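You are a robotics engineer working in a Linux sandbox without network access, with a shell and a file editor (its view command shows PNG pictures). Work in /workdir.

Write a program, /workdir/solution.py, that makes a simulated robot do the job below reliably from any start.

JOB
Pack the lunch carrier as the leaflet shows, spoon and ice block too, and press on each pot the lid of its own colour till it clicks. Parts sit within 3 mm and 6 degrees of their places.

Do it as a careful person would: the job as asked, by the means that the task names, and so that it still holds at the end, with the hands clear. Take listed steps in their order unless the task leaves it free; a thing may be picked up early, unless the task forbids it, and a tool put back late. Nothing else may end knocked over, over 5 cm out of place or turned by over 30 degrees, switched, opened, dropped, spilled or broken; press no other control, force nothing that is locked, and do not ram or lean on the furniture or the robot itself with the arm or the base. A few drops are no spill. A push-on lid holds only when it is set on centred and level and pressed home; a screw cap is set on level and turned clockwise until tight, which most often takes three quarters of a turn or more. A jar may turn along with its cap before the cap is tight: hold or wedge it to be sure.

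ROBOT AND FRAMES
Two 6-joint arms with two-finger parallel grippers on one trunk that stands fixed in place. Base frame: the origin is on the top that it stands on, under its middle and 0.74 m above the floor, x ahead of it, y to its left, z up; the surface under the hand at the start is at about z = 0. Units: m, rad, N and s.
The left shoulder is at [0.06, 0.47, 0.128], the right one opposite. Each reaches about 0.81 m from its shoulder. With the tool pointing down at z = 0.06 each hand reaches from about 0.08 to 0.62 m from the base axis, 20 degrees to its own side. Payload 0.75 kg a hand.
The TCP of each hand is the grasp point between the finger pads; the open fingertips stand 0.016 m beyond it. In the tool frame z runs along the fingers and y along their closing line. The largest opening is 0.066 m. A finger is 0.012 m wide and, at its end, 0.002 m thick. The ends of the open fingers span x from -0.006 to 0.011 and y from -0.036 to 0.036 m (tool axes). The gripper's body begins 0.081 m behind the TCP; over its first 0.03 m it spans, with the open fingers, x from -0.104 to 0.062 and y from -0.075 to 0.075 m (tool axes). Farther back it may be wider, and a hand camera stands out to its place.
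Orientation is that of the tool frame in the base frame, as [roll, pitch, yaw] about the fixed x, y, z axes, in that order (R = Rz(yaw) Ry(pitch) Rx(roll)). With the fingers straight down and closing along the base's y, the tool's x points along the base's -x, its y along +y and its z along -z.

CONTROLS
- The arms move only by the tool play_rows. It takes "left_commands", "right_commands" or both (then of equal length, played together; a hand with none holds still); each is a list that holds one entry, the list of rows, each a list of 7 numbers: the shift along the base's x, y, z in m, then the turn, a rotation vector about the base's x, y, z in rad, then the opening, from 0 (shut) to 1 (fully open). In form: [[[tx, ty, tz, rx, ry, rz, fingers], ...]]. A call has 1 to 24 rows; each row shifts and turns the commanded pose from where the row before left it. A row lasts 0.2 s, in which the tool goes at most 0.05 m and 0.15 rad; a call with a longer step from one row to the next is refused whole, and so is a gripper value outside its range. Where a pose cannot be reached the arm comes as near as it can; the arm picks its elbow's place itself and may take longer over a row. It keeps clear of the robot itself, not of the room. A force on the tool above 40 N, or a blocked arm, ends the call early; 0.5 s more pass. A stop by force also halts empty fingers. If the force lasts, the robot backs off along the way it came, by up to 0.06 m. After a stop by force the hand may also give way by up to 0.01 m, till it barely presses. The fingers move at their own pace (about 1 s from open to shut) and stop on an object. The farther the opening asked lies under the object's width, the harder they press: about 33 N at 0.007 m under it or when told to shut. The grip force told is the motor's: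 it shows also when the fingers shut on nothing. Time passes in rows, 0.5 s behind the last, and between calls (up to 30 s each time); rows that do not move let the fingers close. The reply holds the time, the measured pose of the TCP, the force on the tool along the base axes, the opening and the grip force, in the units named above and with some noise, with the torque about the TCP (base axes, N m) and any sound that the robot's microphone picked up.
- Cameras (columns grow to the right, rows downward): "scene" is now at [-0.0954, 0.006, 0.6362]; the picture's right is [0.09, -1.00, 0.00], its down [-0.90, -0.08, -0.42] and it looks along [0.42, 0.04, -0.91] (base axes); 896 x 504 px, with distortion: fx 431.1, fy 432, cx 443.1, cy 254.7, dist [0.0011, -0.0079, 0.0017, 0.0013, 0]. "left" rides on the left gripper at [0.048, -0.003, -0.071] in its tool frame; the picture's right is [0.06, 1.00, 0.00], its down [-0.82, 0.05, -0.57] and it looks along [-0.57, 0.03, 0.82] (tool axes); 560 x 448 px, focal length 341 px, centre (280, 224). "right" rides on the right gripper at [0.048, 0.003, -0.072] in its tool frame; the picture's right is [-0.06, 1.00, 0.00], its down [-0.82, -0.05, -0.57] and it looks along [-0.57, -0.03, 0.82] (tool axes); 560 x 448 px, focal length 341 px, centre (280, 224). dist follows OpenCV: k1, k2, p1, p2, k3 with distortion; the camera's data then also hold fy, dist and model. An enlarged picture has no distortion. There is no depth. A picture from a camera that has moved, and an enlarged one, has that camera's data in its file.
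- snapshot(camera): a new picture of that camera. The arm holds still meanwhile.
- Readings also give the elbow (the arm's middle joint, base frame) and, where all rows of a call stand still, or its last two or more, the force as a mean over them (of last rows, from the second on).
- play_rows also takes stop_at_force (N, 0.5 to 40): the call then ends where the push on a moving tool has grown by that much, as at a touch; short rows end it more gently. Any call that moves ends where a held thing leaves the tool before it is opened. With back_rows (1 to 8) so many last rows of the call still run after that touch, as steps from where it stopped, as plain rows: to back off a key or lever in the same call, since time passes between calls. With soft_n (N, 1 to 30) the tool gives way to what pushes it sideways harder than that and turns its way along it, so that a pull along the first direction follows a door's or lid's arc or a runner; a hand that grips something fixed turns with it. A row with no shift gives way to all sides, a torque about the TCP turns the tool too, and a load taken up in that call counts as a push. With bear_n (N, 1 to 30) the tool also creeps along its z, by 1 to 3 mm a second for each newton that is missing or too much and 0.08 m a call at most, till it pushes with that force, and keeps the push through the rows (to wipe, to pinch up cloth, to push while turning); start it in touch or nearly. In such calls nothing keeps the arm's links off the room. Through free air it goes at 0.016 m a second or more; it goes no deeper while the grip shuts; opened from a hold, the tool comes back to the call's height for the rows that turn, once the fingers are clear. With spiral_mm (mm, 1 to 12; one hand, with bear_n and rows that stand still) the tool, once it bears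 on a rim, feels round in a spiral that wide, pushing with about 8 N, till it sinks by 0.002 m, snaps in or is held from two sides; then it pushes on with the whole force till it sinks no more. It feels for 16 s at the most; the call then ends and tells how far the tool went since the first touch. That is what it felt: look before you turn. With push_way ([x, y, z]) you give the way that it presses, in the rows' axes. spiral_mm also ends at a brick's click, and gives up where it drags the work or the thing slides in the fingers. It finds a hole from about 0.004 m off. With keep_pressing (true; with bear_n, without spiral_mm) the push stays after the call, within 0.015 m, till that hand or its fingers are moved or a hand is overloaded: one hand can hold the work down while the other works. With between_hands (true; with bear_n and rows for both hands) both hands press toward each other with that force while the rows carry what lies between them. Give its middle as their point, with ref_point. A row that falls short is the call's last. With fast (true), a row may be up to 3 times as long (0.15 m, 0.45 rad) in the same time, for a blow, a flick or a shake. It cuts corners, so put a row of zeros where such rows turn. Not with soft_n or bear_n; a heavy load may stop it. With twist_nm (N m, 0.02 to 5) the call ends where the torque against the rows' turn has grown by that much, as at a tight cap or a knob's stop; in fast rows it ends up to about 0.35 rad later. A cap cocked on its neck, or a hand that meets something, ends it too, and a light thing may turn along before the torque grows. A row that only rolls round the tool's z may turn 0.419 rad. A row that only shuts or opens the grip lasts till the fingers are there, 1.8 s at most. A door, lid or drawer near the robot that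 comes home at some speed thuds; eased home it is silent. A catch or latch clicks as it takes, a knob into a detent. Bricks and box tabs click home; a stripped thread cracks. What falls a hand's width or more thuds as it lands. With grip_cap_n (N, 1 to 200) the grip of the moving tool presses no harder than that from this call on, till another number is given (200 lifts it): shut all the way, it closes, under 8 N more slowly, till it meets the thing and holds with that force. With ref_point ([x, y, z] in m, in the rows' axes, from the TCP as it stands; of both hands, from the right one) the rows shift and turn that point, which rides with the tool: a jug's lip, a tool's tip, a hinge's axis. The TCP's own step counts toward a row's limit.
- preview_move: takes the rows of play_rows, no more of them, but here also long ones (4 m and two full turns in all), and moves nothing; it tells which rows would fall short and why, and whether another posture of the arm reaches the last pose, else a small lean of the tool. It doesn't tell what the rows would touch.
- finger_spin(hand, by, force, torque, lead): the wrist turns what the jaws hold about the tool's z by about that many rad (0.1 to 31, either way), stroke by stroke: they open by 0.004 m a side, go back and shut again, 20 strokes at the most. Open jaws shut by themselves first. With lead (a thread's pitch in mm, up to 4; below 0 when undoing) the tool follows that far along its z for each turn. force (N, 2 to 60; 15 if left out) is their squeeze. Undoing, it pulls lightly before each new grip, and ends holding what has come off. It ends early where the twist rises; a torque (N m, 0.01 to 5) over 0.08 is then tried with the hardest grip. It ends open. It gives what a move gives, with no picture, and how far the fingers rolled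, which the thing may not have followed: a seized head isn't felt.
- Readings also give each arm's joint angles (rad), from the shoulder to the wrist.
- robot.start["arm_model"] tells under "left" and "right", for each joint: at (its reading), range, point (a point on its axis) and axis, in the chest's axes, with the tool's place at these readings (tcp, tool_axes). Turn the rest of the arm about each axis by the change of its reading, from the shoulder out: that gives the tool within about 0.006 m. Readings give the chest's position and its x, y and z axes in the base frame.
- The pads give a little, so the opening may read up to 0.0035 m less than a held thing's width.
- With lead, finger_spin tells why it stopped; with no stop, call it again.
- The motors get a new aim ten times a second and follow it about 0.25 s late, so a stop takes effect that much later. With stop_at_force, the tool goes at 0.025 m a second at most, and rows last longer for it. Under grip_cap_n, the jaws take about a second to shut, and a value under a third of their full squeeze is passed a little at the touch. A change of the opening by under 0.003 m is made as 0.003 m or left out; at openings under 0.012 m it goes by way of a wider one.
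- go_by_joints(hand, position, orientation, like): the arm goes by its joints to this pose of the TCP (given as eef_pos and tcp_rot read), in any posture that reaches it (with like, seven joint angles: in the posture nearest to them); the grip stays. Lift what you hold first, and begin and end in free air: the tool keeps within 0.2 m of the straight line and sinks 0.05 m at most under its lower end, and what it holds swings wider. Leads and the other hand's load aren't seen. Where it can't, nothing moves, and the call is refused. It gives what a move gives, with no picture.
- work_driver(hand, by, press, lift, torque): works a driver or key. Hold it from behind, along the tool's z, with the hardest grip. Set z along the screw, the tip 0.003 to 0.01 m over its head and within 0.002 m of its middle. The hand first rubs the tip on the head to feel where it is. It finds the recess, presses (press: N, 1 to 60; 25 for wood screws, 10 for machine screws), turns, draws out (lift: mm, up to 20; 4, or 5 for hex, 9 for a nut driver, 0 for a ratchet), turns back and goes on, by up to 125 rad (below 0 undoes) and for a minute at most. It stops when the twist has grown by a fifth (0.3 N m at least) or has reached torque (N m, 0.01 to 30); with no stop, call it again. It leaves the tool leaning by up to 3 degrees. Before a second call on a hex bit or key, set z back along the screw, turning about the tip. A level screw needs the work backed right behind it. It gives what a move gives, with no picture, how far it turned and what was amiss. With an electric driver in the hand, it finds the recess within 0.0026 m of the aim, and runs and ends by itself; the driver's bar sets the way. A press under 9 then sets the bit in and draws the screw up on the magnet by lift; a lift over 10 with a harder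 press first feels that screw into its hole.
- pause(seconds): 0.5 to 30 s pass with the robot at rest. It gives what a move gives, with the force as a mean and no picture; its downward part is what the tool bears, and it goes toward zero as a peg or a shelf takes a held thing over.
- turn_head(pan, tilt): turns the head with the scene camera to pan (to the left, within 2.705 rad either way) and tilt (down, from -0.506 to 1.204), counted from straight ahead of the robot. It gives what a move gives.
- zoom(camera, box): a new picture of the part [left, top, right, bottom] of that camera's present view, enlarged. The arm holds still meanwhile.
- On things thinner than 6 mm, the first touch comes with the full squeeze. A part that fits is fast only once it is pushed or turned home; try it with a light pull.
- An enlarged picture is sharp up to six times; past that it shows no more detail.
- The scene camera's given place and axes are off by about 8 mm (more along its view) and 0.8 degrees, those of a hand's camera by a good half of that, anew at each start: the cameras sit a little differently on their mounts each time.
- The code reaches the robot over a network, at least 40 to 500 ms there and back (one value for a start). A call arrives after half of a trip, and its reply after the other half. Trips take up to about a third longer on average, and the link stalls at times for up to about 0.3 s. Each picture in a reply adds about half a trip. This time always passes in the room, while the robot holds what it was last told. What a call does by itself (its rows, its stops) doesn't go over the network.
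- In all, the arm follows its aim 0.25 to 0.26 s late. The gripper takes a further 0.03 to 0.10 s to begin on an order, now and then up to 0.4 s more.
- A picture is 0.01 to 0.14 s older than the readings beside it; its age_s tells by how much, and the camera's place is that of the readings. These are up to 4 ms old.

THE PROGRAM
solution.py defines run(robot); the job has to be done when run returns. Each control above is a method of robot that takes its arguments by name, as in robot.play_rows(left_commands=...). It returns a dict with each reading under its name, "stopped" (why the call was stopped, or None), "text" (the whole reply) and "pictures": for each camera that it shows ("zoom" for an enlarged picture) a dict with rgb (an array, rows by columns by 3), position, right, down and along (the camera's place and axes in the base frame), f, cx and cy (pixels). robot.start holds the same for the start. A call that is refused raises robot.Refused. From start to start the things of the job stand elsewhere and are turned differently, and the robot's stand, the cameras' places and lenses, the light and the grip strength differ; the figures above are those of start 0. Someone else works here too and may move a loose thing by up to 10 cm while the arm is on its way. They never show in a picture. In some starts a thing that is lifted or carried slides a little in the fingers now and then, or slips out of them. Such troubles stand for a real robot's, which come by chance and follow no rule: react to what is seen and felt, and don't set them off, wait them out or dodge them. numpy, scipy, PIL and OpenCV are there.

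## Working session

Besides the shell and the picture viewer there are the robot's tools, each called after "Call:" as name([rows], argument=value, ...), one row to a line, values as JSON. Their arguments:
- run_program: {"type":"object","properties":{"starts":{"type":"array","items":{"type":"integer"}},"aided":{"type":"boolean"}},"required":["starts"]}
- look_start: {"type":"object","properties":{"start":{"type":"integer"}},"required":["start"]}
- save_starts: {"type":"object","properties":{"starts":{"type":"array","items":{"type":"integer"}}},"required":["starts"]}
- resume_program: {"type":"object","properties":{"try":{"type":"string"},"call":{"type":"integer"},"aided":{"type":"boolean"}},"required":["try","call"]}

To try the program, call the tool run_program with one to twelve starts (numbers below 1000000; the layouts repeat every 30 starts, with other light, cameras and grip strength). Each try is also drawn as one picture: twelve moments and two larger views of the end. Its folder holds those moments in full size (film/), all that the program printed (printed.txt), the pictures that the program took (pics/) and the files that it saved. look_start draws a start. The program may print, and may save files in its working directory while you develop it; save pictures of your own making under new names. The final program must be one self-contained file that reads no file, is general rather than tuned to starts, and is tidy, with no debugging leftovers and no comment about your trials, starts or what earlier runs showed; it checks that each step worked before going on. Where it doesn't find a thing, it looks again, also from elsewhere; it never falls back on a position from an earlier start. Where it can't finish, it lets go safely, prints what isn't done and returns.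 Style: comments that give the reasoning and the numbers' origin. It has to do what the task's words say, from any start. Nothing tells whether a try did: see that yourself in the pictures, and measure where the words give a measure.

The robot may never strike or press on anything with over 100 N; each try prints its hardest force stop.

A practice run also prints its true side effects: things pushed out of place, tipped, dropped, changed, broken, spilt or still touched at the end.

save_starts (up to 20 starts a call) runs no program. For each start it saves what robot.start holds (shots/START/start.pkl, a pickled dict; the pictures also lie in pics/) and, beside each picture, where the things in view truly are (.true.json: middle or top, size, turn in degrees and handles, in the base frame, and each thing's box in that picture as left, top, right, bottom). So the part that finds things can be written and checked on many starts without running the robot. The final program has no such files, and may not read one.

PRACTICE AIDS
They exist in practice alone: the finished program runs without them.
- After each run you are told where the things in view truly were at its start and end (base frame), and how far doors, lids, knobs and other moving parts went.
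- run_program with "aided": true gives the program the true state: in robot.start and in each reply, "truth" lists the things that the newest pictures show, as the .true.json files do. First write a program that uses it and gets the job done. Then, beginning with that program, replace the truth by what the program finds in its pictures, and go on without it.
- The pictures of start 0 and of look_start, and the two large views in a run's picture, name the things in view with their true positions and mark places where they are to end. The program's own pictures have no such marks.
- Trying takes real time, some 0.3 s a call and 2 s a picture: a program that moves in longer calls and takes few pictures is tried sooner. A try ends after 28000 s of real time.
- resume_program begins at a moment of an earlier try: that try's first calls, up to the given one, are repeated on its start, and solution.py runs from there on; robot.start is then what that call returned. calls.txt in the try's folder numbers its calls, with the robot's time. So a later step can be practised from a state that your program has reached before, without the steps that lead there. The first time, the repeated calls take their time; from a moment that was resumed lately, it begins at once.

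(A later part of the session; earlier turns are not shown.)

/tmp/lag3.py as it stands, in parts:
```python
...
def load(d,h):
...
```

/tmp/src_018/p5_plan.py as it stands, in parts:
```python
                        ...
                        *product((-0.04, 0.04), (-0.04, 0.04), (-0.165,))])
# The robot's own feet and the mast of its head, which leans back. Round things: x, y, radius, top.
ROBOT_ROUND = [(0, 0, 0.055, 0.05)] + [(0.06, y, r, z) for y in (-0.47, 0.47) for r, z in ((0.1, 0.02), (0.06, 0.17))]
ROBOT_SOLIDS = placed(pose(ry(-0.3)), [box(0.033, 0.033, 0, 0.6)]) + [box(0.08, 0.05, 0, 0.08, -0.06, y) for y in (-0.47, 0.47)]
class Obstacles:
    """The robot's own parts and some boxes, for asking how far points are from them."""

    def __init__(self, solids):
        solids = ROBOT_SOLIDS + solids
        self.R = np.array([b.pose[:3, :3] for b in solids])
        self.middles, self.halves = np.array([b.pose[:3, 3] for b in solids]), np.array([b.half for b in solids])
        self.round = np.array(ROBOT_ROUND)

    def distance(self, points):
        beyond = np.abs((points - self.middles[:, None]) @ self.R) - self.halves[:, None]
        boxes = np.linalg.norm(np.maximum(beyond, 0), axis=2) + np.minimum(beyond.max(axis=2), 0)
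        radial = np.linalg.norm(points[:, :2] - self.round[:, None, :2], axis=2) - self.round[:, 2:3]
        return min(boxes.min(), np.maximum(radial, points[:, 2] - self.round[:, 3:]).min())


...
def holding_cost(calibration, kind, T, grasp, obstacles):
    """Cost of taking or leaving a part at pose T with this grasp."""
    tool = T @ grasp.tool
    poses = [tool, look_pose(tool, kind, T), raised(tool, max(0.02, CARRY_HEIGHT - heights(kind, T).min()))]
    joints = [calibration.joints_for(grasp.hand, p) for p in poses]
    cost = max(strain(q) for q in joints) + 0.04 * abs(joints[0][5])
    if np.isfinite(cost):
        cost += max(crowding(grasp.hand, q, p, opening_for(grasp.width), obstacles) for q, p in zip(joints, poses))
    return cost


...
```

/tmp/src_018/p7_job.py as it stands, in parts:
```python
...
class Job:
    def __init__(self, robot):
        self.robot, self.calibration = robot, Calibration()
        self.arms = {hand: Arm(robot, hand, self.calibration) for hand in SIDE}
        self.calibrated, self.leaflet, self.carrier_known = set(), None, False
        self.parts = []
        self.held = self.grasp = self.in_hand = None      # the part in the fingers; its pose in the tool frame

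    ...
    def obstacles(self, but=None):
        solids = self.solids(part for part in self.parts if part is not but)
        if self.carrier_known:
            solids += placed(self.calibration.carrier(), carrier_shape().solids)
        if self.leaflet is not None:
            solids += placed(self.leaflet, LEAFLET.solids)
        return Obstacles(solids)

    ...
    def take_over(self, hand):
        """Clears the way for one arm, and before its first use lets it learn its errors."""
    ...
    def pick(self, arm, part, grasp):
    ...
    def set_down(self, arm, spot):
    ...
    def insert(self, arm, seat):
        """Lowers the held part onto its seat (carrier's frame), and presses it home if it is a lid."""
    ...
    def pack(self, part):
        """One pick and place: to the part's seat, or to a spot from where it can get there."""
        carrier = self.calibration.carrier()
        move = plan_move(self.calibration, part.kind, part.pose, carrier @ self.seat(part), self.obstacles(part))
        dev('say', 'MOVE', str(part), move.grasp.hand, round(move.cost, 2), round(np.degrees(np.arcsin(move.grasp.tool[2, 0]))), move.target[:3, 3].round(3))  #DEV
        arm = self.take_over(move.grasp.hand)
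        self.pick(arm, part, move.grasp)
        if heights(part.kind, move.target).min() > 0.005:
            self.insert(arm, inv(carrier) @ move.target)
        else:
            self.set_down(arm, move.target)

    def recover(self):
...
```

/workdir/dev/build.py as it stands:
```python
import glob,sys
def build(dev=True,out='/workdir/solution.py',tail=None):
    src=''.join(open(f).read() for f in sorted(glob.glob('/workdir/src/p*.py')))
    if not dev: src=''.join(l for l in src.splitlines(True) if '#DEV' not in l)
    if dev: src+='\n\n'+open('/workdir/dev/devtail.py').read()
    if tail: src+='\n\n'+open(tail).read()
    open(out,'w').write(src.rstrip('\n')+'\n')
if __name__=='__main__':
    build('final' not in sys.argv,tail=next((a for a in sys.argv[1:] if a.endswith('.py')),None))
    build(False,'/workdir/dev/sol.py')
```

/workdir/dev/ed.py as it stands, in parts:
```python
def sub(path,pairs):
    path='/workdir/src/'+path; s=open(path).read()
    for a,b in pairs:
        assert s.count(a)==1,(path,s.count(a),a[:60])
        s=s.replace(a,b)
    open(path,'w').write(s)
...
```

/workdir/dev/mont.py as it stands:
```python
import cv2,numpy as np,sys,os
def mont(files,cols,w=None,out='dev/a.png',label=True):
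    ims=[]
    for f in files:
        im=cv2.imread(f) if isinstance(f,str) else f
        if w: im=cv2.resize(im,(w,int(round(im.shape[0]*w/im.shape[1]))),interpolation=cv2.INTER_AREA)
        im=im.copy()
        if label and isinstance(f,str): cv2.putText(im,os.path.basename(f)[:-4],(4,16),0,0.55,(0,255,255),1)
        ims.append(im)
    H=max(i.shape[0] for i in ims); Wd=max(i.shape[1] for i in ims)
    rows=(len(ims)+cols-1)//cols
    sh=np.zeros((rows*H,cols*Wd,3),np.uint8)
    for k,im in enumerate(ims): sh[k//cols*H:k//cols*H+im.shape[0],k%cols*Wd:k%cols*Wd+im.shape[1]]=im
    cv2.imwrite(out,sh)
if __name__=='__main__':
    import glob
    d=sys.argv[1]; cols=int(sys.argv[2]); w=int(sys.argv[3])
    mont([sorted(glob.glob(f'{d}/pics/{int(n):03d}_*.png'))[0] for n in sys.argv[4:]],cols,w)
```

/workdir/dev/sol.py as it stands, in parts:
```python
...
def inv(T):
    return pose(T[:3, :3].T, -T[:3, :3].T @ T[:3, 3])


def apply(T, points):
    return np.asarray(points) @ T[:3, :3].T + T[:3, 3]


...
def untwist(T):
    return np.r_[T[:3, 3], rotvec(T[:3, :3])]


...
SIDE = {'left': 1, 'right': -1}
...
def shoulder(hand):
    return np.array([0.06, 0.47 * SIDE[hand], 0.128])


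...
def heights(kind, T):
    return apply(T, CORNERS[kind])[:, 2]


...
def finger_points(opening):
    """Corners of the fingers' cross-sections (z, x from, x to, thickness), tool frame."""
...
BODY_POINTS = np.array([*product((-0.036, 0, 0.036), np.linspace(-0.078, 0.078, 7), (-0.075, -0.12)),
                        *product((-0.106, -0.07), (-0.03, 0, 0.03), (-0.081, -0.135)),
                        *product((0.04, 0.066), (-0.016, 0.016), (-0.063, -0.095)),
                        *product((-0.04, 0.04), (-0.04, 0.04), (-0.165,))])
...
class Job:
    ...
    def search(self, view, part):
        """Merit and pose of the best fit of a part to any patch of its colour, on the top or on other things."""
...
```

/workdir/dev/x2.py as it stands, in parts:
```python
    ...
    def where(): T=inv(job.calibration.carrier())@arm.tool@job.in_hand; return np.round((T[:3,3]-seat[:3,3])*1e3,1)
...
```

```bash
cd /workdir/dev; python - <<'E'
from off import *
O=pickle.load(open('/workdir/runs/019_start23/probe.pkl','rb'))
print([ (np.round(o[2],2),o[-1][:120]) for o in O if 'joint' in o[-1]][:5])
G={'rail':BODY_POINTS[:42],'bracket':BODY_POINTS[42:54],'cam':BODY_POINTS[54:62],'wrist':BODY_POINTS[62:],'fing':finger_points(.066)}
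F=[o for i,o in enumerate(O) if i%330<200 and 'joint' not in o[-1]]; M=[o for i,o in enumerate(O) if i%330>=200 and 'joint' not in o[-1]]
bad=np.array(['body' in o[-1] for o in F])
# search: radius/top of column that best separates, per group
def dist(o,P,top):
    p=apply(o[1],P); r=np.linalg.norm(p[:,:2]-shoulder(o[0])[:2],axis=1); return np.where(p[:,2]<top,r,np.hypot(r,0)+(p[:,2]-top)).min()
for top in (.12,.15,.18,.22):
    D={k:np.array([dist(o,P,top) for o in F]) for k,P in G.items()}
    lim={k:D[k][~bad].min() for k in G}; expl=np.any([D[k]<lim[k] for k in G],axis=0)
    print(top,{k:round(float(v),3) for k,v in lim.items()},'explained',expl[bad].sum(),'of',bad.sum())
D={k:np.array([dist(o,P,.18) for o in F]) for k,P in G.items()}
for i in np.flatnonzero(bad):
    if min(D[k][i] for k in G)>.072: print({k:round(float(D[k][i]),3) for k in G},round(F[i][1][2,3],2),re.search(r'short by [\d.]+',F[i][-1])[0]) if (re:=__import__('re')) else 0
bm=np.array(['body' in o[-1] for o in M]); print('mast',np.sort([round(o[3],3) for o,b in zip(M,bm) if b])[-6:],bm.sum(),len(M))
E
```

```text
[(array([-1.43,  0.82,  1.06, -0.13,  1.7 , -0.28]), 'left hand would fall short: row 15 (row 15: joint 5 at its end (1 is at the shoulder); short by 0.021 m and 0.017 rad; n'), (array([-1.45,  0.77,  1.02, -0.15,  1.69, -0.42]), 'left hand would fall short: row 8, 9 (row 8: joint 5 at its end (1 is at the shoulder); short by 0.009 m and 0.017 rad; '), (array([-1.3 ,  0.77,  1.04, -0.24,  1.71,  2.58]), 'left hand would fall short: row 9 (row 9: joint 5 at its end (1 is at the shoulder); short by 0.005 m and 0.035 rad; ano'), (array([-1.55,  0.63,  1.09, -0.09,  1.96, -0.18]), 'left hand would fall short: row 8, 9 (row 8: joint 5 at its end (1 is at the shoulder); short by 0.011 m and 0.017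 rad; '), (array([-1.34,  0.87,  0.98, -0.22,  1.75,  2.7 ]), 'left hand would fall short: row 10 (row 10: joint 5 at its end (1 is at the shoulder); short by 0.024 m and 0.07 rad; an')]
0.12 {'rail': 0.076, 'bracket': 0.063, 'cam': 0.065, 'wrist': 0.118, 'fing': 0.08} explained 39 of 81
0.15 {'rail': 0.062, 'bracket': 0.041, 'cam': 0.06, 'wrist': 0.097, 'fing': 0.066} explained 16 of 81
0.18 {'rail': 0.045, 'bracket': 0.014, 'cam': 0.037, 'wrist': 0.077, 'fing': 0.05} explained 5 of 81
0.22 {'rail': 0.037, 'bracket': 0.014, 'cam': 0.032, 'wrist': 0.067, 'fing': 0.05} explained 2 of 81
{'rail': 0.089, 'bracket': 0.148, 'cam': 0.151, 'wrist': 0.13, 'fing': 0.097} 0.02 short by 0.037
{'rail': 0.099, 'bracket': 0.207, 'cam': 0.114, 'wrist': 0.185, 'fing': 0.104} 0.05 short by 0.044
{'rail': 0.093, 'bracket': 0.084, 'cam': 0.181, 'wrist': 0.174, 'fing': 0.099} 0.05 short by 0.045
{'rail': 0.081, 'bracket': 0.16, 'cam': 0.144, 'wrist': 0.159, 'fing': 0.088} 0.05 short by 0.022
{'rail': 0.08, 'bracket': 0.193, 'cam': 0.085, 'wrist': 0.138, 'fing': 0.088} 0.05 short by 0.044
{'rail': 0.092, 'bracket': 0.145, 'cam': 0.161, 'wrist': 0.163, 'fing': 0.099} 0.05 short by 0.011
{'rail': 0.139, 'bracket': 0.232, 'cam': 0.107, 'wrist': 0.215, 'fing': 0.114} 0.05 short by 0.037
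{'rail': 0.084, 'bracket': 0.192, 'cam': 0.09, 'wrist': 0.164, 'fing': 0.087} 0.05 short by 0.046
{'rail': 0.078, 'bracket': 0.166, 'cam': 0.14, 'wrist': 0.116, 'fing': 0.088} 0.02 short by 0.04
{'rail': 0.078, 'bracket': 0.131, 'cam': 0.156, 'wrist': 0.142, 'fing': 0.086} 0.05 short by 0.017
{'rail': 0.09, 'bracket': 0.093, 'cam': 0.179, 'wrist': 0.145, 'fing': 0.097} 0.02 short by 0.053
{'rail': 0.073, 'bracket': 0.129, 'cam': 0.139, 'wrist': 0.12, 'fing': 0.082} 0.02 short by 0.07
{'rail': 0.08, 'bracket': 0.141, 'cam': 0.149, 'wrist': 0.125, 'fing': 0.088} 0.02 short by 0.056
{'rail': 0.108, 'bracket': 0.209, 'cam': 0.075, 'wrist': 0.147, 'fing': 0.1} 0.02 short by 0.073
{'rail': 0.08, 'bracket': 0.186, 'cam': 0.129, 'wrist': 0.136, 'fing': 0.089} 0.02 short by 0.028
{'rail': 0.073, 'bracket': 0.188, 'cam': 0.087, 'wrist': 0.094, 'fing': 0.083} 0.02 short by 0.052
{'rail': 0.09, 'bracket': 0.199, 'cam': 0.078, 'wrist': 0.145, 'fing': 0.097} 0.05 short by 0.047
{'rail': 0.076, 'bracket': 0.18, 'cam': 0.132, 'wrist': 0.118, 'fing': 0.086} 0.02 short by 0.055
{'rail': 0.085, 'bracket': 0.155, 'cam': 0.148, 'wrist': 0.162, 'fing': 0.093} 0.05 short by 0.021
{'rail': 0.09, 'bracket': 0.204, 'cam': 0.094, 'wrist': 0.102, 'fing': 0.102} 0.02 short by 0.02
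{'rail': 0.082, 'bracket': 0.078, 'cam': 0.164, 'wrist': 0.168, 'fing': 0.084} 0.05 short by 0.047
{'rail': 0.085, 'bracket': 0.194, 'cam': 0.131, 'wrist': 0.164, 'fing': 0.094} 0.05 short by 0.019
{'rail': 0.075, 'bracket': 0.172, 'cam': 0.102, 'wrist': 0.076, 'fing': 0.113} 0.02 short by 0.018
{'rail': 0.085, 'bracket': 0.074, 'cam': 0.167, 'wrist': 0.139, 'fing': 0.087} 0.02 short by 0.077
{'rail': 0.102, 'bracket': 0.218, 'cam': 0.117, 'wrist': 0.138, 'fing': 0.112} 0.02 short by 0.01
{'rail': 0.092, 'bracket': 0.188, 'cam': 0.088, 'wrist': 0.076, 'fing': 0.122} 0.02 short by 0.013
{'rail': 0.119, 'bracket': 0.216, 'cam': 0.087, 'wrist': 0.193, 'fing': 0.101} 0.05 short by 0.045
{'rail': 0.08, 'bracket': 0.173, 'cam': 0.125, 'wrist': 0.096, 'fing': 0.118} 0.02 short by 0.007
{'rail': 0.082, 'bracket': 0.106, 'cam': 0.167, 'wrist': 0.141, 'fing': 0.087} 0.02 short by 0.08
{'rail': 0.117, 'bracket': 0.215, 'cam': 0.092, 'wrist': 0.19, 'fing': 0.1} 0.05 short by 0.048
{'rail': 0.097, 'bracket': 0.104, 'cam': 0.179, 'wrist': 0.187, 'fing': 0.101} 0.05 short by 0.048
{'rail': 0.102, 'bracket': 0.201, 'cam': 0.083, 'wrist': 0.176, 'fing': 0.087} 0.05 short by 0.05
{'rail': 0.097, 'bracket': 0.198, 'cam': 0.089, 'wrist': 0.176, 'fing': 0.086} 0.05 short by 0.045
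{'rail': 0.088, 'bracket': 0.188, 'cam': 0.136, 'wrist': 0.176, 'fing': 0.094} 0.05 short by 0.007
{'rail': 0.102, 'bracket': 0.21, 'cam': 0.09, 'wrist': 0.137, 'fing': 0.108} 0.02 short by 0.073
{'rail': 0.088, 'bracket': 0.115, 'cam': 0.175, 'wrist': 0.146, 'fing': 0.094} 0.02 short by 0.021
{'rail': 0.087, 'bracket': 0.194, 'cam': 0.093, 'wrist': 0.085, 'fing': 0.111} 0.02 short by 0.017
{'rail': 0.079, 'bracket': 0.191, 'cam': 0.098, 'wrist': 0.13, 'fing': 0.085} 0.02 short by 0.076
{'rail': 0.081, 'bracket': 0.144, 'cam': 0.148, 'wrist': 0.13, 'fing': 0.089} 0.02 short by 0.062
{'rail': 0.086, 'bracket': 0.158, 'cam': 0.148, 'wrist': 0.127, 'fing': 0.1} 0.02 short by 0.031
mast [-0.005 -0.003 -0.002 -0.001  0.     0.001] 6 239
```

```bash
cd /workdir/dev; python - <<'E'
from off import *
from scipy.optimize import differential_evolution
O=pickle.load(open('/workdir/runs/019_start23/probe.pkl','rb'))
P=np.vstack([BODY_POINTS,finger_points(.066)]); nb=len(BODY_POINTS)
F=[o for i,o in enumerate(O) if i%330<200 and 'joint' not in o[-1]]; bad=np.array(['body' in o[-1] for o in F])
p=np.array([apply(o[1],P)-np.r_[shoulder(o[0])[:2],0] for o in F]); r=np.linalg.norm(p[...,:2],axis=2); z=p[...,2]
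for z0 in np.arange(0,.22,.015):
    m=(z[~bad]>=z0)&(z[~bad]<z0+.015); print(round(z0,3),np.sort(r[~bad][m])[[0,5,30]].round(3))
def d(x):
    return np.minimum(np.maximum(r-x[0],z-x[1]),np.maximum(r-x[2],z-x[3])).min(axis=1)
def loss(x): D=d(x); return ((D>0)&bad).sum()*3+((D<=0)&~bad).sum()+1e-3*np.sum(x)
res=differential_evolution(loss,[(.06,.16),(.01,.14),(.03,.12),(.1,.22)],seed=1,maxiter=200,popsize=20); D=d(res.x); print(res.x.round(3),((D>0)&bad).sum(),((D<=0)&~bad).sum(),np.sort(D[bad])[-5:].round(3))
E
```

```text
0.0 [0.117 0.124 0.135]
0.015 [0.12  0.123 0.131]
0.03 [0.11  0.12  0.126]
0.045 [0.108 0.112 0.124]
0.06 [0.08  0.092 0.117]
0.075 [0.075 0.098 0.11 ]
0.09 [0.065 0.081 0.093]
0.105 [0.066 0.081 0.087]
0.12 [0.055 0.062 0.08 ]
0.135 [0.062 0.069 0.079]
0.15 [0.056 0.064 0.079]
0.165 [0.014 0.037 0.068]
0.18 [0.03  0.045 0.058]
0.195 [0.028 0.045 0.064]
0.21 [0.03  0.049 0.074]
[0.119 0.067 0.03  0.1  ] 0 13 [-0.003 -0.001 -0.    -0.    -0.   ]
```

```bash
cd /workdir/dev; python - <<'E'
from off import *
O=pickle.load(open('/workdir/runs/019_start23/probe.pkl','rb'))
P=np.vstack([BODY_POINTS,finger_points(.066)])
F=[o for i,o in enumerate(O) if i%330<200 and 'joint' not in o[-1]]; bad=np.array(['body' in o[-1] for o in F])
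p=np.array([(apply(o[1],P)-np.r_[shoulder(o[0])[:2],0])*[1,-SIDE[o[0]],1] for o in F]); r=np.linalg.norm(p[...,:2],axis=2); z=p[...,2]; b=np.degrees(np.arctan2(p[...,1],p[...,0]))
rr=np.where(z<.066,r,9); k=rr.argmin(axis=1); rm=rr.min(axis=1); bm=b[np.arange(len(F)),k]
for b0 in range(-45,120,15):
    m=(bm>=b0)&(bm<b0+15); print(b0,'ok',np.sort(rm[m&~bad])[:4].round(3),'bad',np.sort(rm[m&bad])[-4:].round(3))
E
```

```text
-45 ok [0.123 0.124 0.126 0.127] bad [0.083 0.086 0.095 0.098]
-30 ok [0.127 0.127 0.129 0.13 ] bad [0.104 0.107 0.114 0.116]
-15 ok [0.112 0.121 0.137 0.138] bad [0.099 0.1   0.101 0.102]
0 ok [0.12  0.121 0.122 0.126] bad [0.09  0.099 0.108 0.11 ]
15 ok [0.119 0.124 0.13  0.131] bad [0.105 0.111 0.113 0.118]
30 ok [0.121 0.127 0.131 0.131] bad [0.104 0.106 0.112 0.127]
45 ok [0.115 0.119 0.13  0.131] bad [0.097 0.1   0.118 0.123]
60 ok [0.111 0.115 0.117 0.12 ] bad [0.096 0.104 0.111 0.112]
75 ok [0.108 0.11  0.116 0.116] bad [0.078 0.084 0.092 0.11 ]
90 ok [0.128 0.128 0.13  0.133] bad [0.098 0.1   0.1   0.102]
105 ok [0.118 0.119 0.129 0.134] bad [0.089 0.1   0.1   0.109]
```

```bash
cd /workdir; cat > /tmp/ed6.py <<'E'
import sys; sys.path.insert(0,'/workdir/dev')
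from ed import sub,between
sub('p5_plan.py',[('''# The robot's own feet and the mast of its head, which leans back. Round things: x, y, radius, top.
''','''# The robot's own feet, as wide as it keeps clear of them, and the mast of its head, which leans
# back. Round things: x, y, radius, top.
'''),('((0.1, 0.02), (0.06, 0.17))','((0.118, 0.066), (0.06, 0.17))'),
('''    """The robot's own parts and some boxes, for asking how far points are from them."""

    def __init__(self, solids):
        solids = ROBOT_SOLIDS + solids
''','''    """The robot's own parts and some boxes, for asking how far points are from them; and the tool
    poses to shun, because something has gone wrong there."""

    def __init__(self, solids, shunned):
        solids, self.shunned = ROBOT_SOLIDS + solids, shunned
'''),
('''for q, p in zip(joints, poses))
    return cost''','''for q, p in zip(joints, poses))
        cost += 1.5 * sum(np.linalg.norm(untwist(inv(failed) @ tool) / np.repeat([0.03, 0.35], 3)) < 1 for failed in obstacles.shunned)
    return cost''')])
sub('p7_job.py',[('return Obstacles(solids)','return Obstacles(solids, self.shunned)'),('        self.parts = []\n','        self.parts, self.shunned = [], []\n'),
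('''        arm = self.take_over(move.grasp.hand)
        self.pick(arm, part, move.grasp)
        if heights(part.kind, move.target).min() > 0.005:
            self.insert(arm, inv(carrier) @ move.target)
        else:
            self.set_down(arm, move.target)
''','''        arm, place = self.take_over(move.grasp.hand), part.pose
        try:
            self.pick(arm, part, move.grasp)
            place = move.target
            if heights(part.kind, move.target).min() > 0.005:
                self.insert(arm, inv(carrier) @ move.target)
            else:
                self.set_down(arm, move.target)
        except Trouble:
            self.shunned.append(place @ move.grasp.tool)
            raise
''')])
E
python /tmp/ed6.py; sed -i 's/Obstacles(\([^()]*\(([^()]*)[^()]*\)*\))/Obstacles(\1,[])/' dev/t_plan.py; grep -n "Obstacles" dev/t_plan.py; for s in 16 17 21; do echo == $s; grep -n "MOVE\|hover\|\] down\|first touch\|packed [a-z]* [a-z ]*\[" runs/018_start$s/dev.txt | awk '/MOVE/{if(h>1)print buf; buf=$0; h=0; next} {buf=buf"\n"$0} /hover/{h++} END{if(h>1)print buf}' | cut -c1-200; done
```

```text
17:        ob=Obstacles(placed(C,carrier_shape().solids)+placed(L,LEAFLET.solids)+[b for o in parts if o is not p and not (p[2]=='lid' and o[2]=='pot' and o[3]==p[3]) for b in placed(o[4],SHAPES[o[2]].solids)])
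== 16
309:[178] MOVE green lid right 0.78 -15 [0.379 0.032 0.045]
342:[198] hover [ 0.5  0.8 -0.  -3.5 -1.  -2.5]
355:[202] down [ -0.3  -1.9  -6.3 -17.1  10.5   2.3] [-4.1 -6.5  3.8]
380:[214] hover [ 0.2 -0.5  1.6 -4.3  4.4 -3.9]
383:[215] down [ 0.5 -0.6 -0.8 -2.7  1.3  0.3] [1.6 2.2 3.9]
384:[215] down [ 0.5 -0.6 -0.8 -2.7  1.3  0.3] [1.6 2.2 3.9]
399:[222] packed green lid [ 1.2 -0.   1.1  2.5 -2.9 -0.4]
== 17
55:[34] MOVE green pot left 0.71 -8 [ 0.228 -0.088  0.011]
84:[51] hover [-0.3  0.7 -0.7  0.1  1.8 -0.2]
99:[56] down [ -0.6  -0.6 -11.5   7.2   6.1   4.1] [ 1.7 -5.2  1.1]
124:[68] hover [-0.6 -1.3  1.8 -3.8  0.9 -2.7]
128:[69] down [-0.7 -1.3 -0.3  1.3  1.6  3.7] [ 0.5 -0.7 -0.1]
129:[69] down [-0.7 -1.3 -0.3  1.3  1.6  3.7] [ 0.5 -0.7 -0.1]
133:[72] packed green pot [ 0.7  0.7 -0.4 -8.2  7.9 -0.2]
134:[72] MOVE purple pot left 0.79 -8 [ 0.15  -0.108  0.011]
168:[91] hover [-0.9 -0.2 -0.4 -1.3 -2.3  0.9]
182:[95] down [ -0.8  -1.3 -11.6   3.   -3.4  -5.1] [-1.3  4.9 -1.8]
207:[107] hover [ 0.   0.8 -3.3  2.1 -0.6  4.7]
220:[111] down [  0.3  -1.2 -12.1   4.4   1.9  -1.2] [-1.4  6.8 -1.9]
223:[112]   TEXT the left tool went since the first touch: [0.0005, 0.001, -0.0123]
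225:[112] down [-0.7 -1.1  0.2  6.6  5.8  9.8] [ 0.2 -0.4 -0.1]
230:[115] packed purple pot [ 0.3  0.9 -0.8 -7.3  4.  -7.7]
== 21
386:[209] MOVE purple lid right 0.2 0 [ 0.419 -0.128  0.045]
410:[224] hover [-0.3  0.7 -3.   4.6  0.6  2.8]
421:[228] down [ 0.4 -0.6 -4.3 -6.7  8.8  1.5] [ 0.4  0.9 15.3]
438:[236] hover [ 0.5  0.6 -1.9  2.3 -2.  -4.7]
450:[239] down [-0.1 -0.8 -0.2 -3.8  4.6 -0.1] [-2.4 -2.8  1.4]
451:[239] down [-0.1 -0.8 -0.2 -3.8  4.6 -0.1] [-2.4 -2.8  1.4]
457:[242] packed purple lid [-0.8 -0.1  0.1  1.  -2.4  1.6]
```

```bash
cd /workdir; sed -i '17s/\])$/],[])/' dev/t_plan.py; sed -n 17p dev/t_plan.py | tail -c 60; sed -n 66,100p runs/018_start17/dev.txt | grep -v TEXT | cut -c1-150; sed -n 150,182p runs/018_start17/dev.txt | grep -v TEXT | cut -c1-150
```

```text
 o[3]==p[3]) for b in placed(o[4],SHAPES[o[2]].solids)],[])
[43]   mv l n11 dq [ -1 -12   5   1   1  -3] miss [-1.6  0.3  1.9] [-2 -7  1] F [ 0.  -0.5 -3.5] 
[44]   TRUE pea pot [ 221  -91  116 -167    1]
[44]   mv l n18 dq [ 0 -7 16 -1  0 -3] miss [-1.1  2.4 -1.4] [8 5 3] F [-3.1 11.6 -4.4] 
[45]   fit held green pot pic13 1.00 n258 d [-0.   0.5 -0.1] [-1  0  0]
[45]   fit carrier pic13 0.93 n184 d [-0.3  0.  -0.4] [ 1  1 -2]
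[46]   TRUE pea pot [ 220  -85   58 -166    1]
[46]   mv l n5 dq [ -3  -4 -22  -1  10   5] miss [-0.9 -3.5  9.5] [-16  -4  -8] F [  3.9 -13.3  -0.3] 
[47]   TRUE pea pot [ 220  -85   58 -166    0]
[47]   fit held green pot pic14 1.00 n260 d [-0.  -0.  -0.1] [0 0 0]
[47]   fit carrier pic14 0.96 n233 d [-0.3  0.9 -0.5] [-1  0 -1]
[48]   TRUE pea pot [ 220  -88   59 -167    0]
[48]   mv l n1 dq [ -2   7 -12  -1   3   0] miss [-0.9 -1.9 -0.3] [-2  0 -2] F [  4.1 -13.3  -1.7] 
[49]   TRUE pea pot [ 220  -91   59 -167    1]
[49]   mv l n3 dq [-2  9 -7  3 11 -9] miss [-0.9  0.8 -3.3] [12  2  7] F [-2.   8.5 -2.1] 
[50]   TRUE pea pot [ 220  -91   55 -167    0]
[50]   mv l n1 dq [ 0 -6  9 -2 -2  1] miss [-0.5  1.1  0.7] [0 2 0] F [-2.5  9.4 -2. ] 
[51]   TRUE pea pot [ 220  -90   53 -167    0]
[51]   mv l n2 dq [ 0 -3  7 -2 -3  1] miss [-0.3  0.7 -0.4] [0 2 0] F [ 2.3 -8.4 -0.3] 
[51] hover [-0.3  0.7 -0.7  0.1  1.8 -0.2]
[52]   TRUE pea pot [ 218  -88   45 -167    0]
[52]   mv l n7 dq [ -1  13  31   4 -50   0] miss [  0.5  -1.4 -16.4] [-4 -6 -2] F [-2.5  9.3 -3. ] STOP
[53]   TRUE pea pot [ 219  -88   46 -167    0]
[53]   mv l n4 dq [  0  11  36  -1 -55   0] miss [  0.1  -1.5 -16.6] [-7 -1  0] F [-1.6  8.8 -2.2] STOP
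[54]   TRUE pea pot [ 220  -90   45 -167    1]
[54]   mv l n4 dq [ -1  11  33   0 -42  -3] miss [ -0.6   0.1 -15.7] [1 1 3] F [ 1.5 -4.7  1.4] STOP
[55]   TRUE pea pot [ 220  -89   44 -167    1]
[55]   mv l n4 dq [  0  17  18  -3 -29  -3] miss [ -0.5  -0.5 -14.7] [4 5 4] F [-0.5 -1.5  0.3] STOP
[56]   mv l n3 dq [  0  20  10  -3 -22  -4] miss [ -0.6  -0.6 -14.5] [7 6 4] F [ 1.7 -5.2  1.1] STOP
[56] down [ -0.6  -0.6 -11.5   7.2   6.1   4.1] [ 1.7 -5.2  1.1]
[57]   TRUE pea pot [ 221  -92  115 -167    2]
[83]   mv l n3 dq [ -4  -3 -32  -3  18  -3] miss [-2.4 -3.1 11.8] [-17   1  -1] F [  1.8 -10.3   0.2] 
[84]   TRUE plum pot [127 -52 131 103   1]
[84]   fit held purple pot pic21 0.98 n255 d [-0.  0. -0.] [0 0 0]
[84]   fit carrier pic21 0.92 n217 d [ 0.1 -0.7 -0.4] [-2 -2  0]
[85]   TRUE plum pot [ 142 -106  118  103    0]
[85]   mv l n3 dq [ -1  12 -11  -1  -1  -1] miss [-0.5 -2.3 -3.2] [0 1 0] F [-0.9 11.2 -3.4] 
[86]   TRUE plum pot [ 142 -107   64  103    0]
[86]   mv l n6 dq [ -3   2 -15   2  13  -3] miss [-1.2 -0.8  3.4] [ 0 -2  0] F [-0.3 -3.2  0.3] 
[87]   fit held purple pot pic22 0.99 n256 d [ 0.  -0.2 -0.1] [-1  0  0]
[87]   fit carrier pic22 0.92 n130 d [-0.3  0.2 -0.4] [0 0 1]
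[88]   TRUE plum pot [ 142 -104   54  103    0]
[88]   mv l n1 dq [ -3   5 -24   1   9  -5] miss [-0.9 -3.6  4.9] [-11  -2   3] F [  2.7 -11.8  -1. ] 
[89]   TRUE plum pot [ 140 -108   52  104    0]
[89]   mv l n3 dq [  3   5 -10  -4   6  11] miss [ 1.2 -0.5  0.2] [ 1  3 -7] F [-1.5  9.8 -1.8] 
[90]   TRUE plum pot [ 141 -111   55  103    1]
[90]   mv l n1 dq [ 2  0 11  1  2  1] miss [ 0.8  2.9 -3.5] [12  1  1] F [-0.5 10.3 -2.1] 
[91]   TRUE plum pot [ 142 -108   53  103    0]
[91]   mv l n2 dq [-2 -1  2  3 -3 -4] miss [-0.9 -0.2  0.1] [-1 -2  1] F [-0.3 -2.9  0.5] 
[91] hover [-0.9 -0.2 -0.4 -1.3 -2.3  0.9]
[92]   TRUE plum pot [ 142 -107   44  103    1]
[92]   mv l n5 dq [ -2  13  26   3 -39   0] miss [ -0.8  -0.8 -15. ] [ 1 -3 -3] F [ 0.4  4.1 -2.5] STOP
[93]   TRUE plum pot [ 143 -106   45  103    0]
[93]   mv l n3 dq [ -2  14  28  -1 -48  -1] miss [ -1.3  -2.2 -15.8] [-6  0 -2] F [-0.9  9.  -1.7] STOP
[94]   TRUE plum pot [ 143 -107   44  103    0]
[94]   mv l n4 dq [ -2  12  28  -1 -40  -1] miss [ -1.4  -0.7 -14.7] [ 0  1 -2] F [ 0.4 -1.4  0.5] STOP
[95]   TRUE pea pot [ 220  -89   32 -167    0]
[95]   TRUE plum pot [ 142 -107   44  103    1]
[95]   mv l n3 dq [ -3  17  17   4 -32   1] miss [ -0.8  -1.3 -14.6] [ 3 -3 -5] F [-1.3  4.9 -1.8] STOP
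[95] down [ -0.8  -1.3 -11.6   3.   -3.4  -5.1] [-1.3  4.9 -1.8]
```

```bash
cd /workdir; python dev/build.py; cd dev; (python t_plan.py > /tmp/t_plan.out 2>&1 &)
```

```text
(no output)
```

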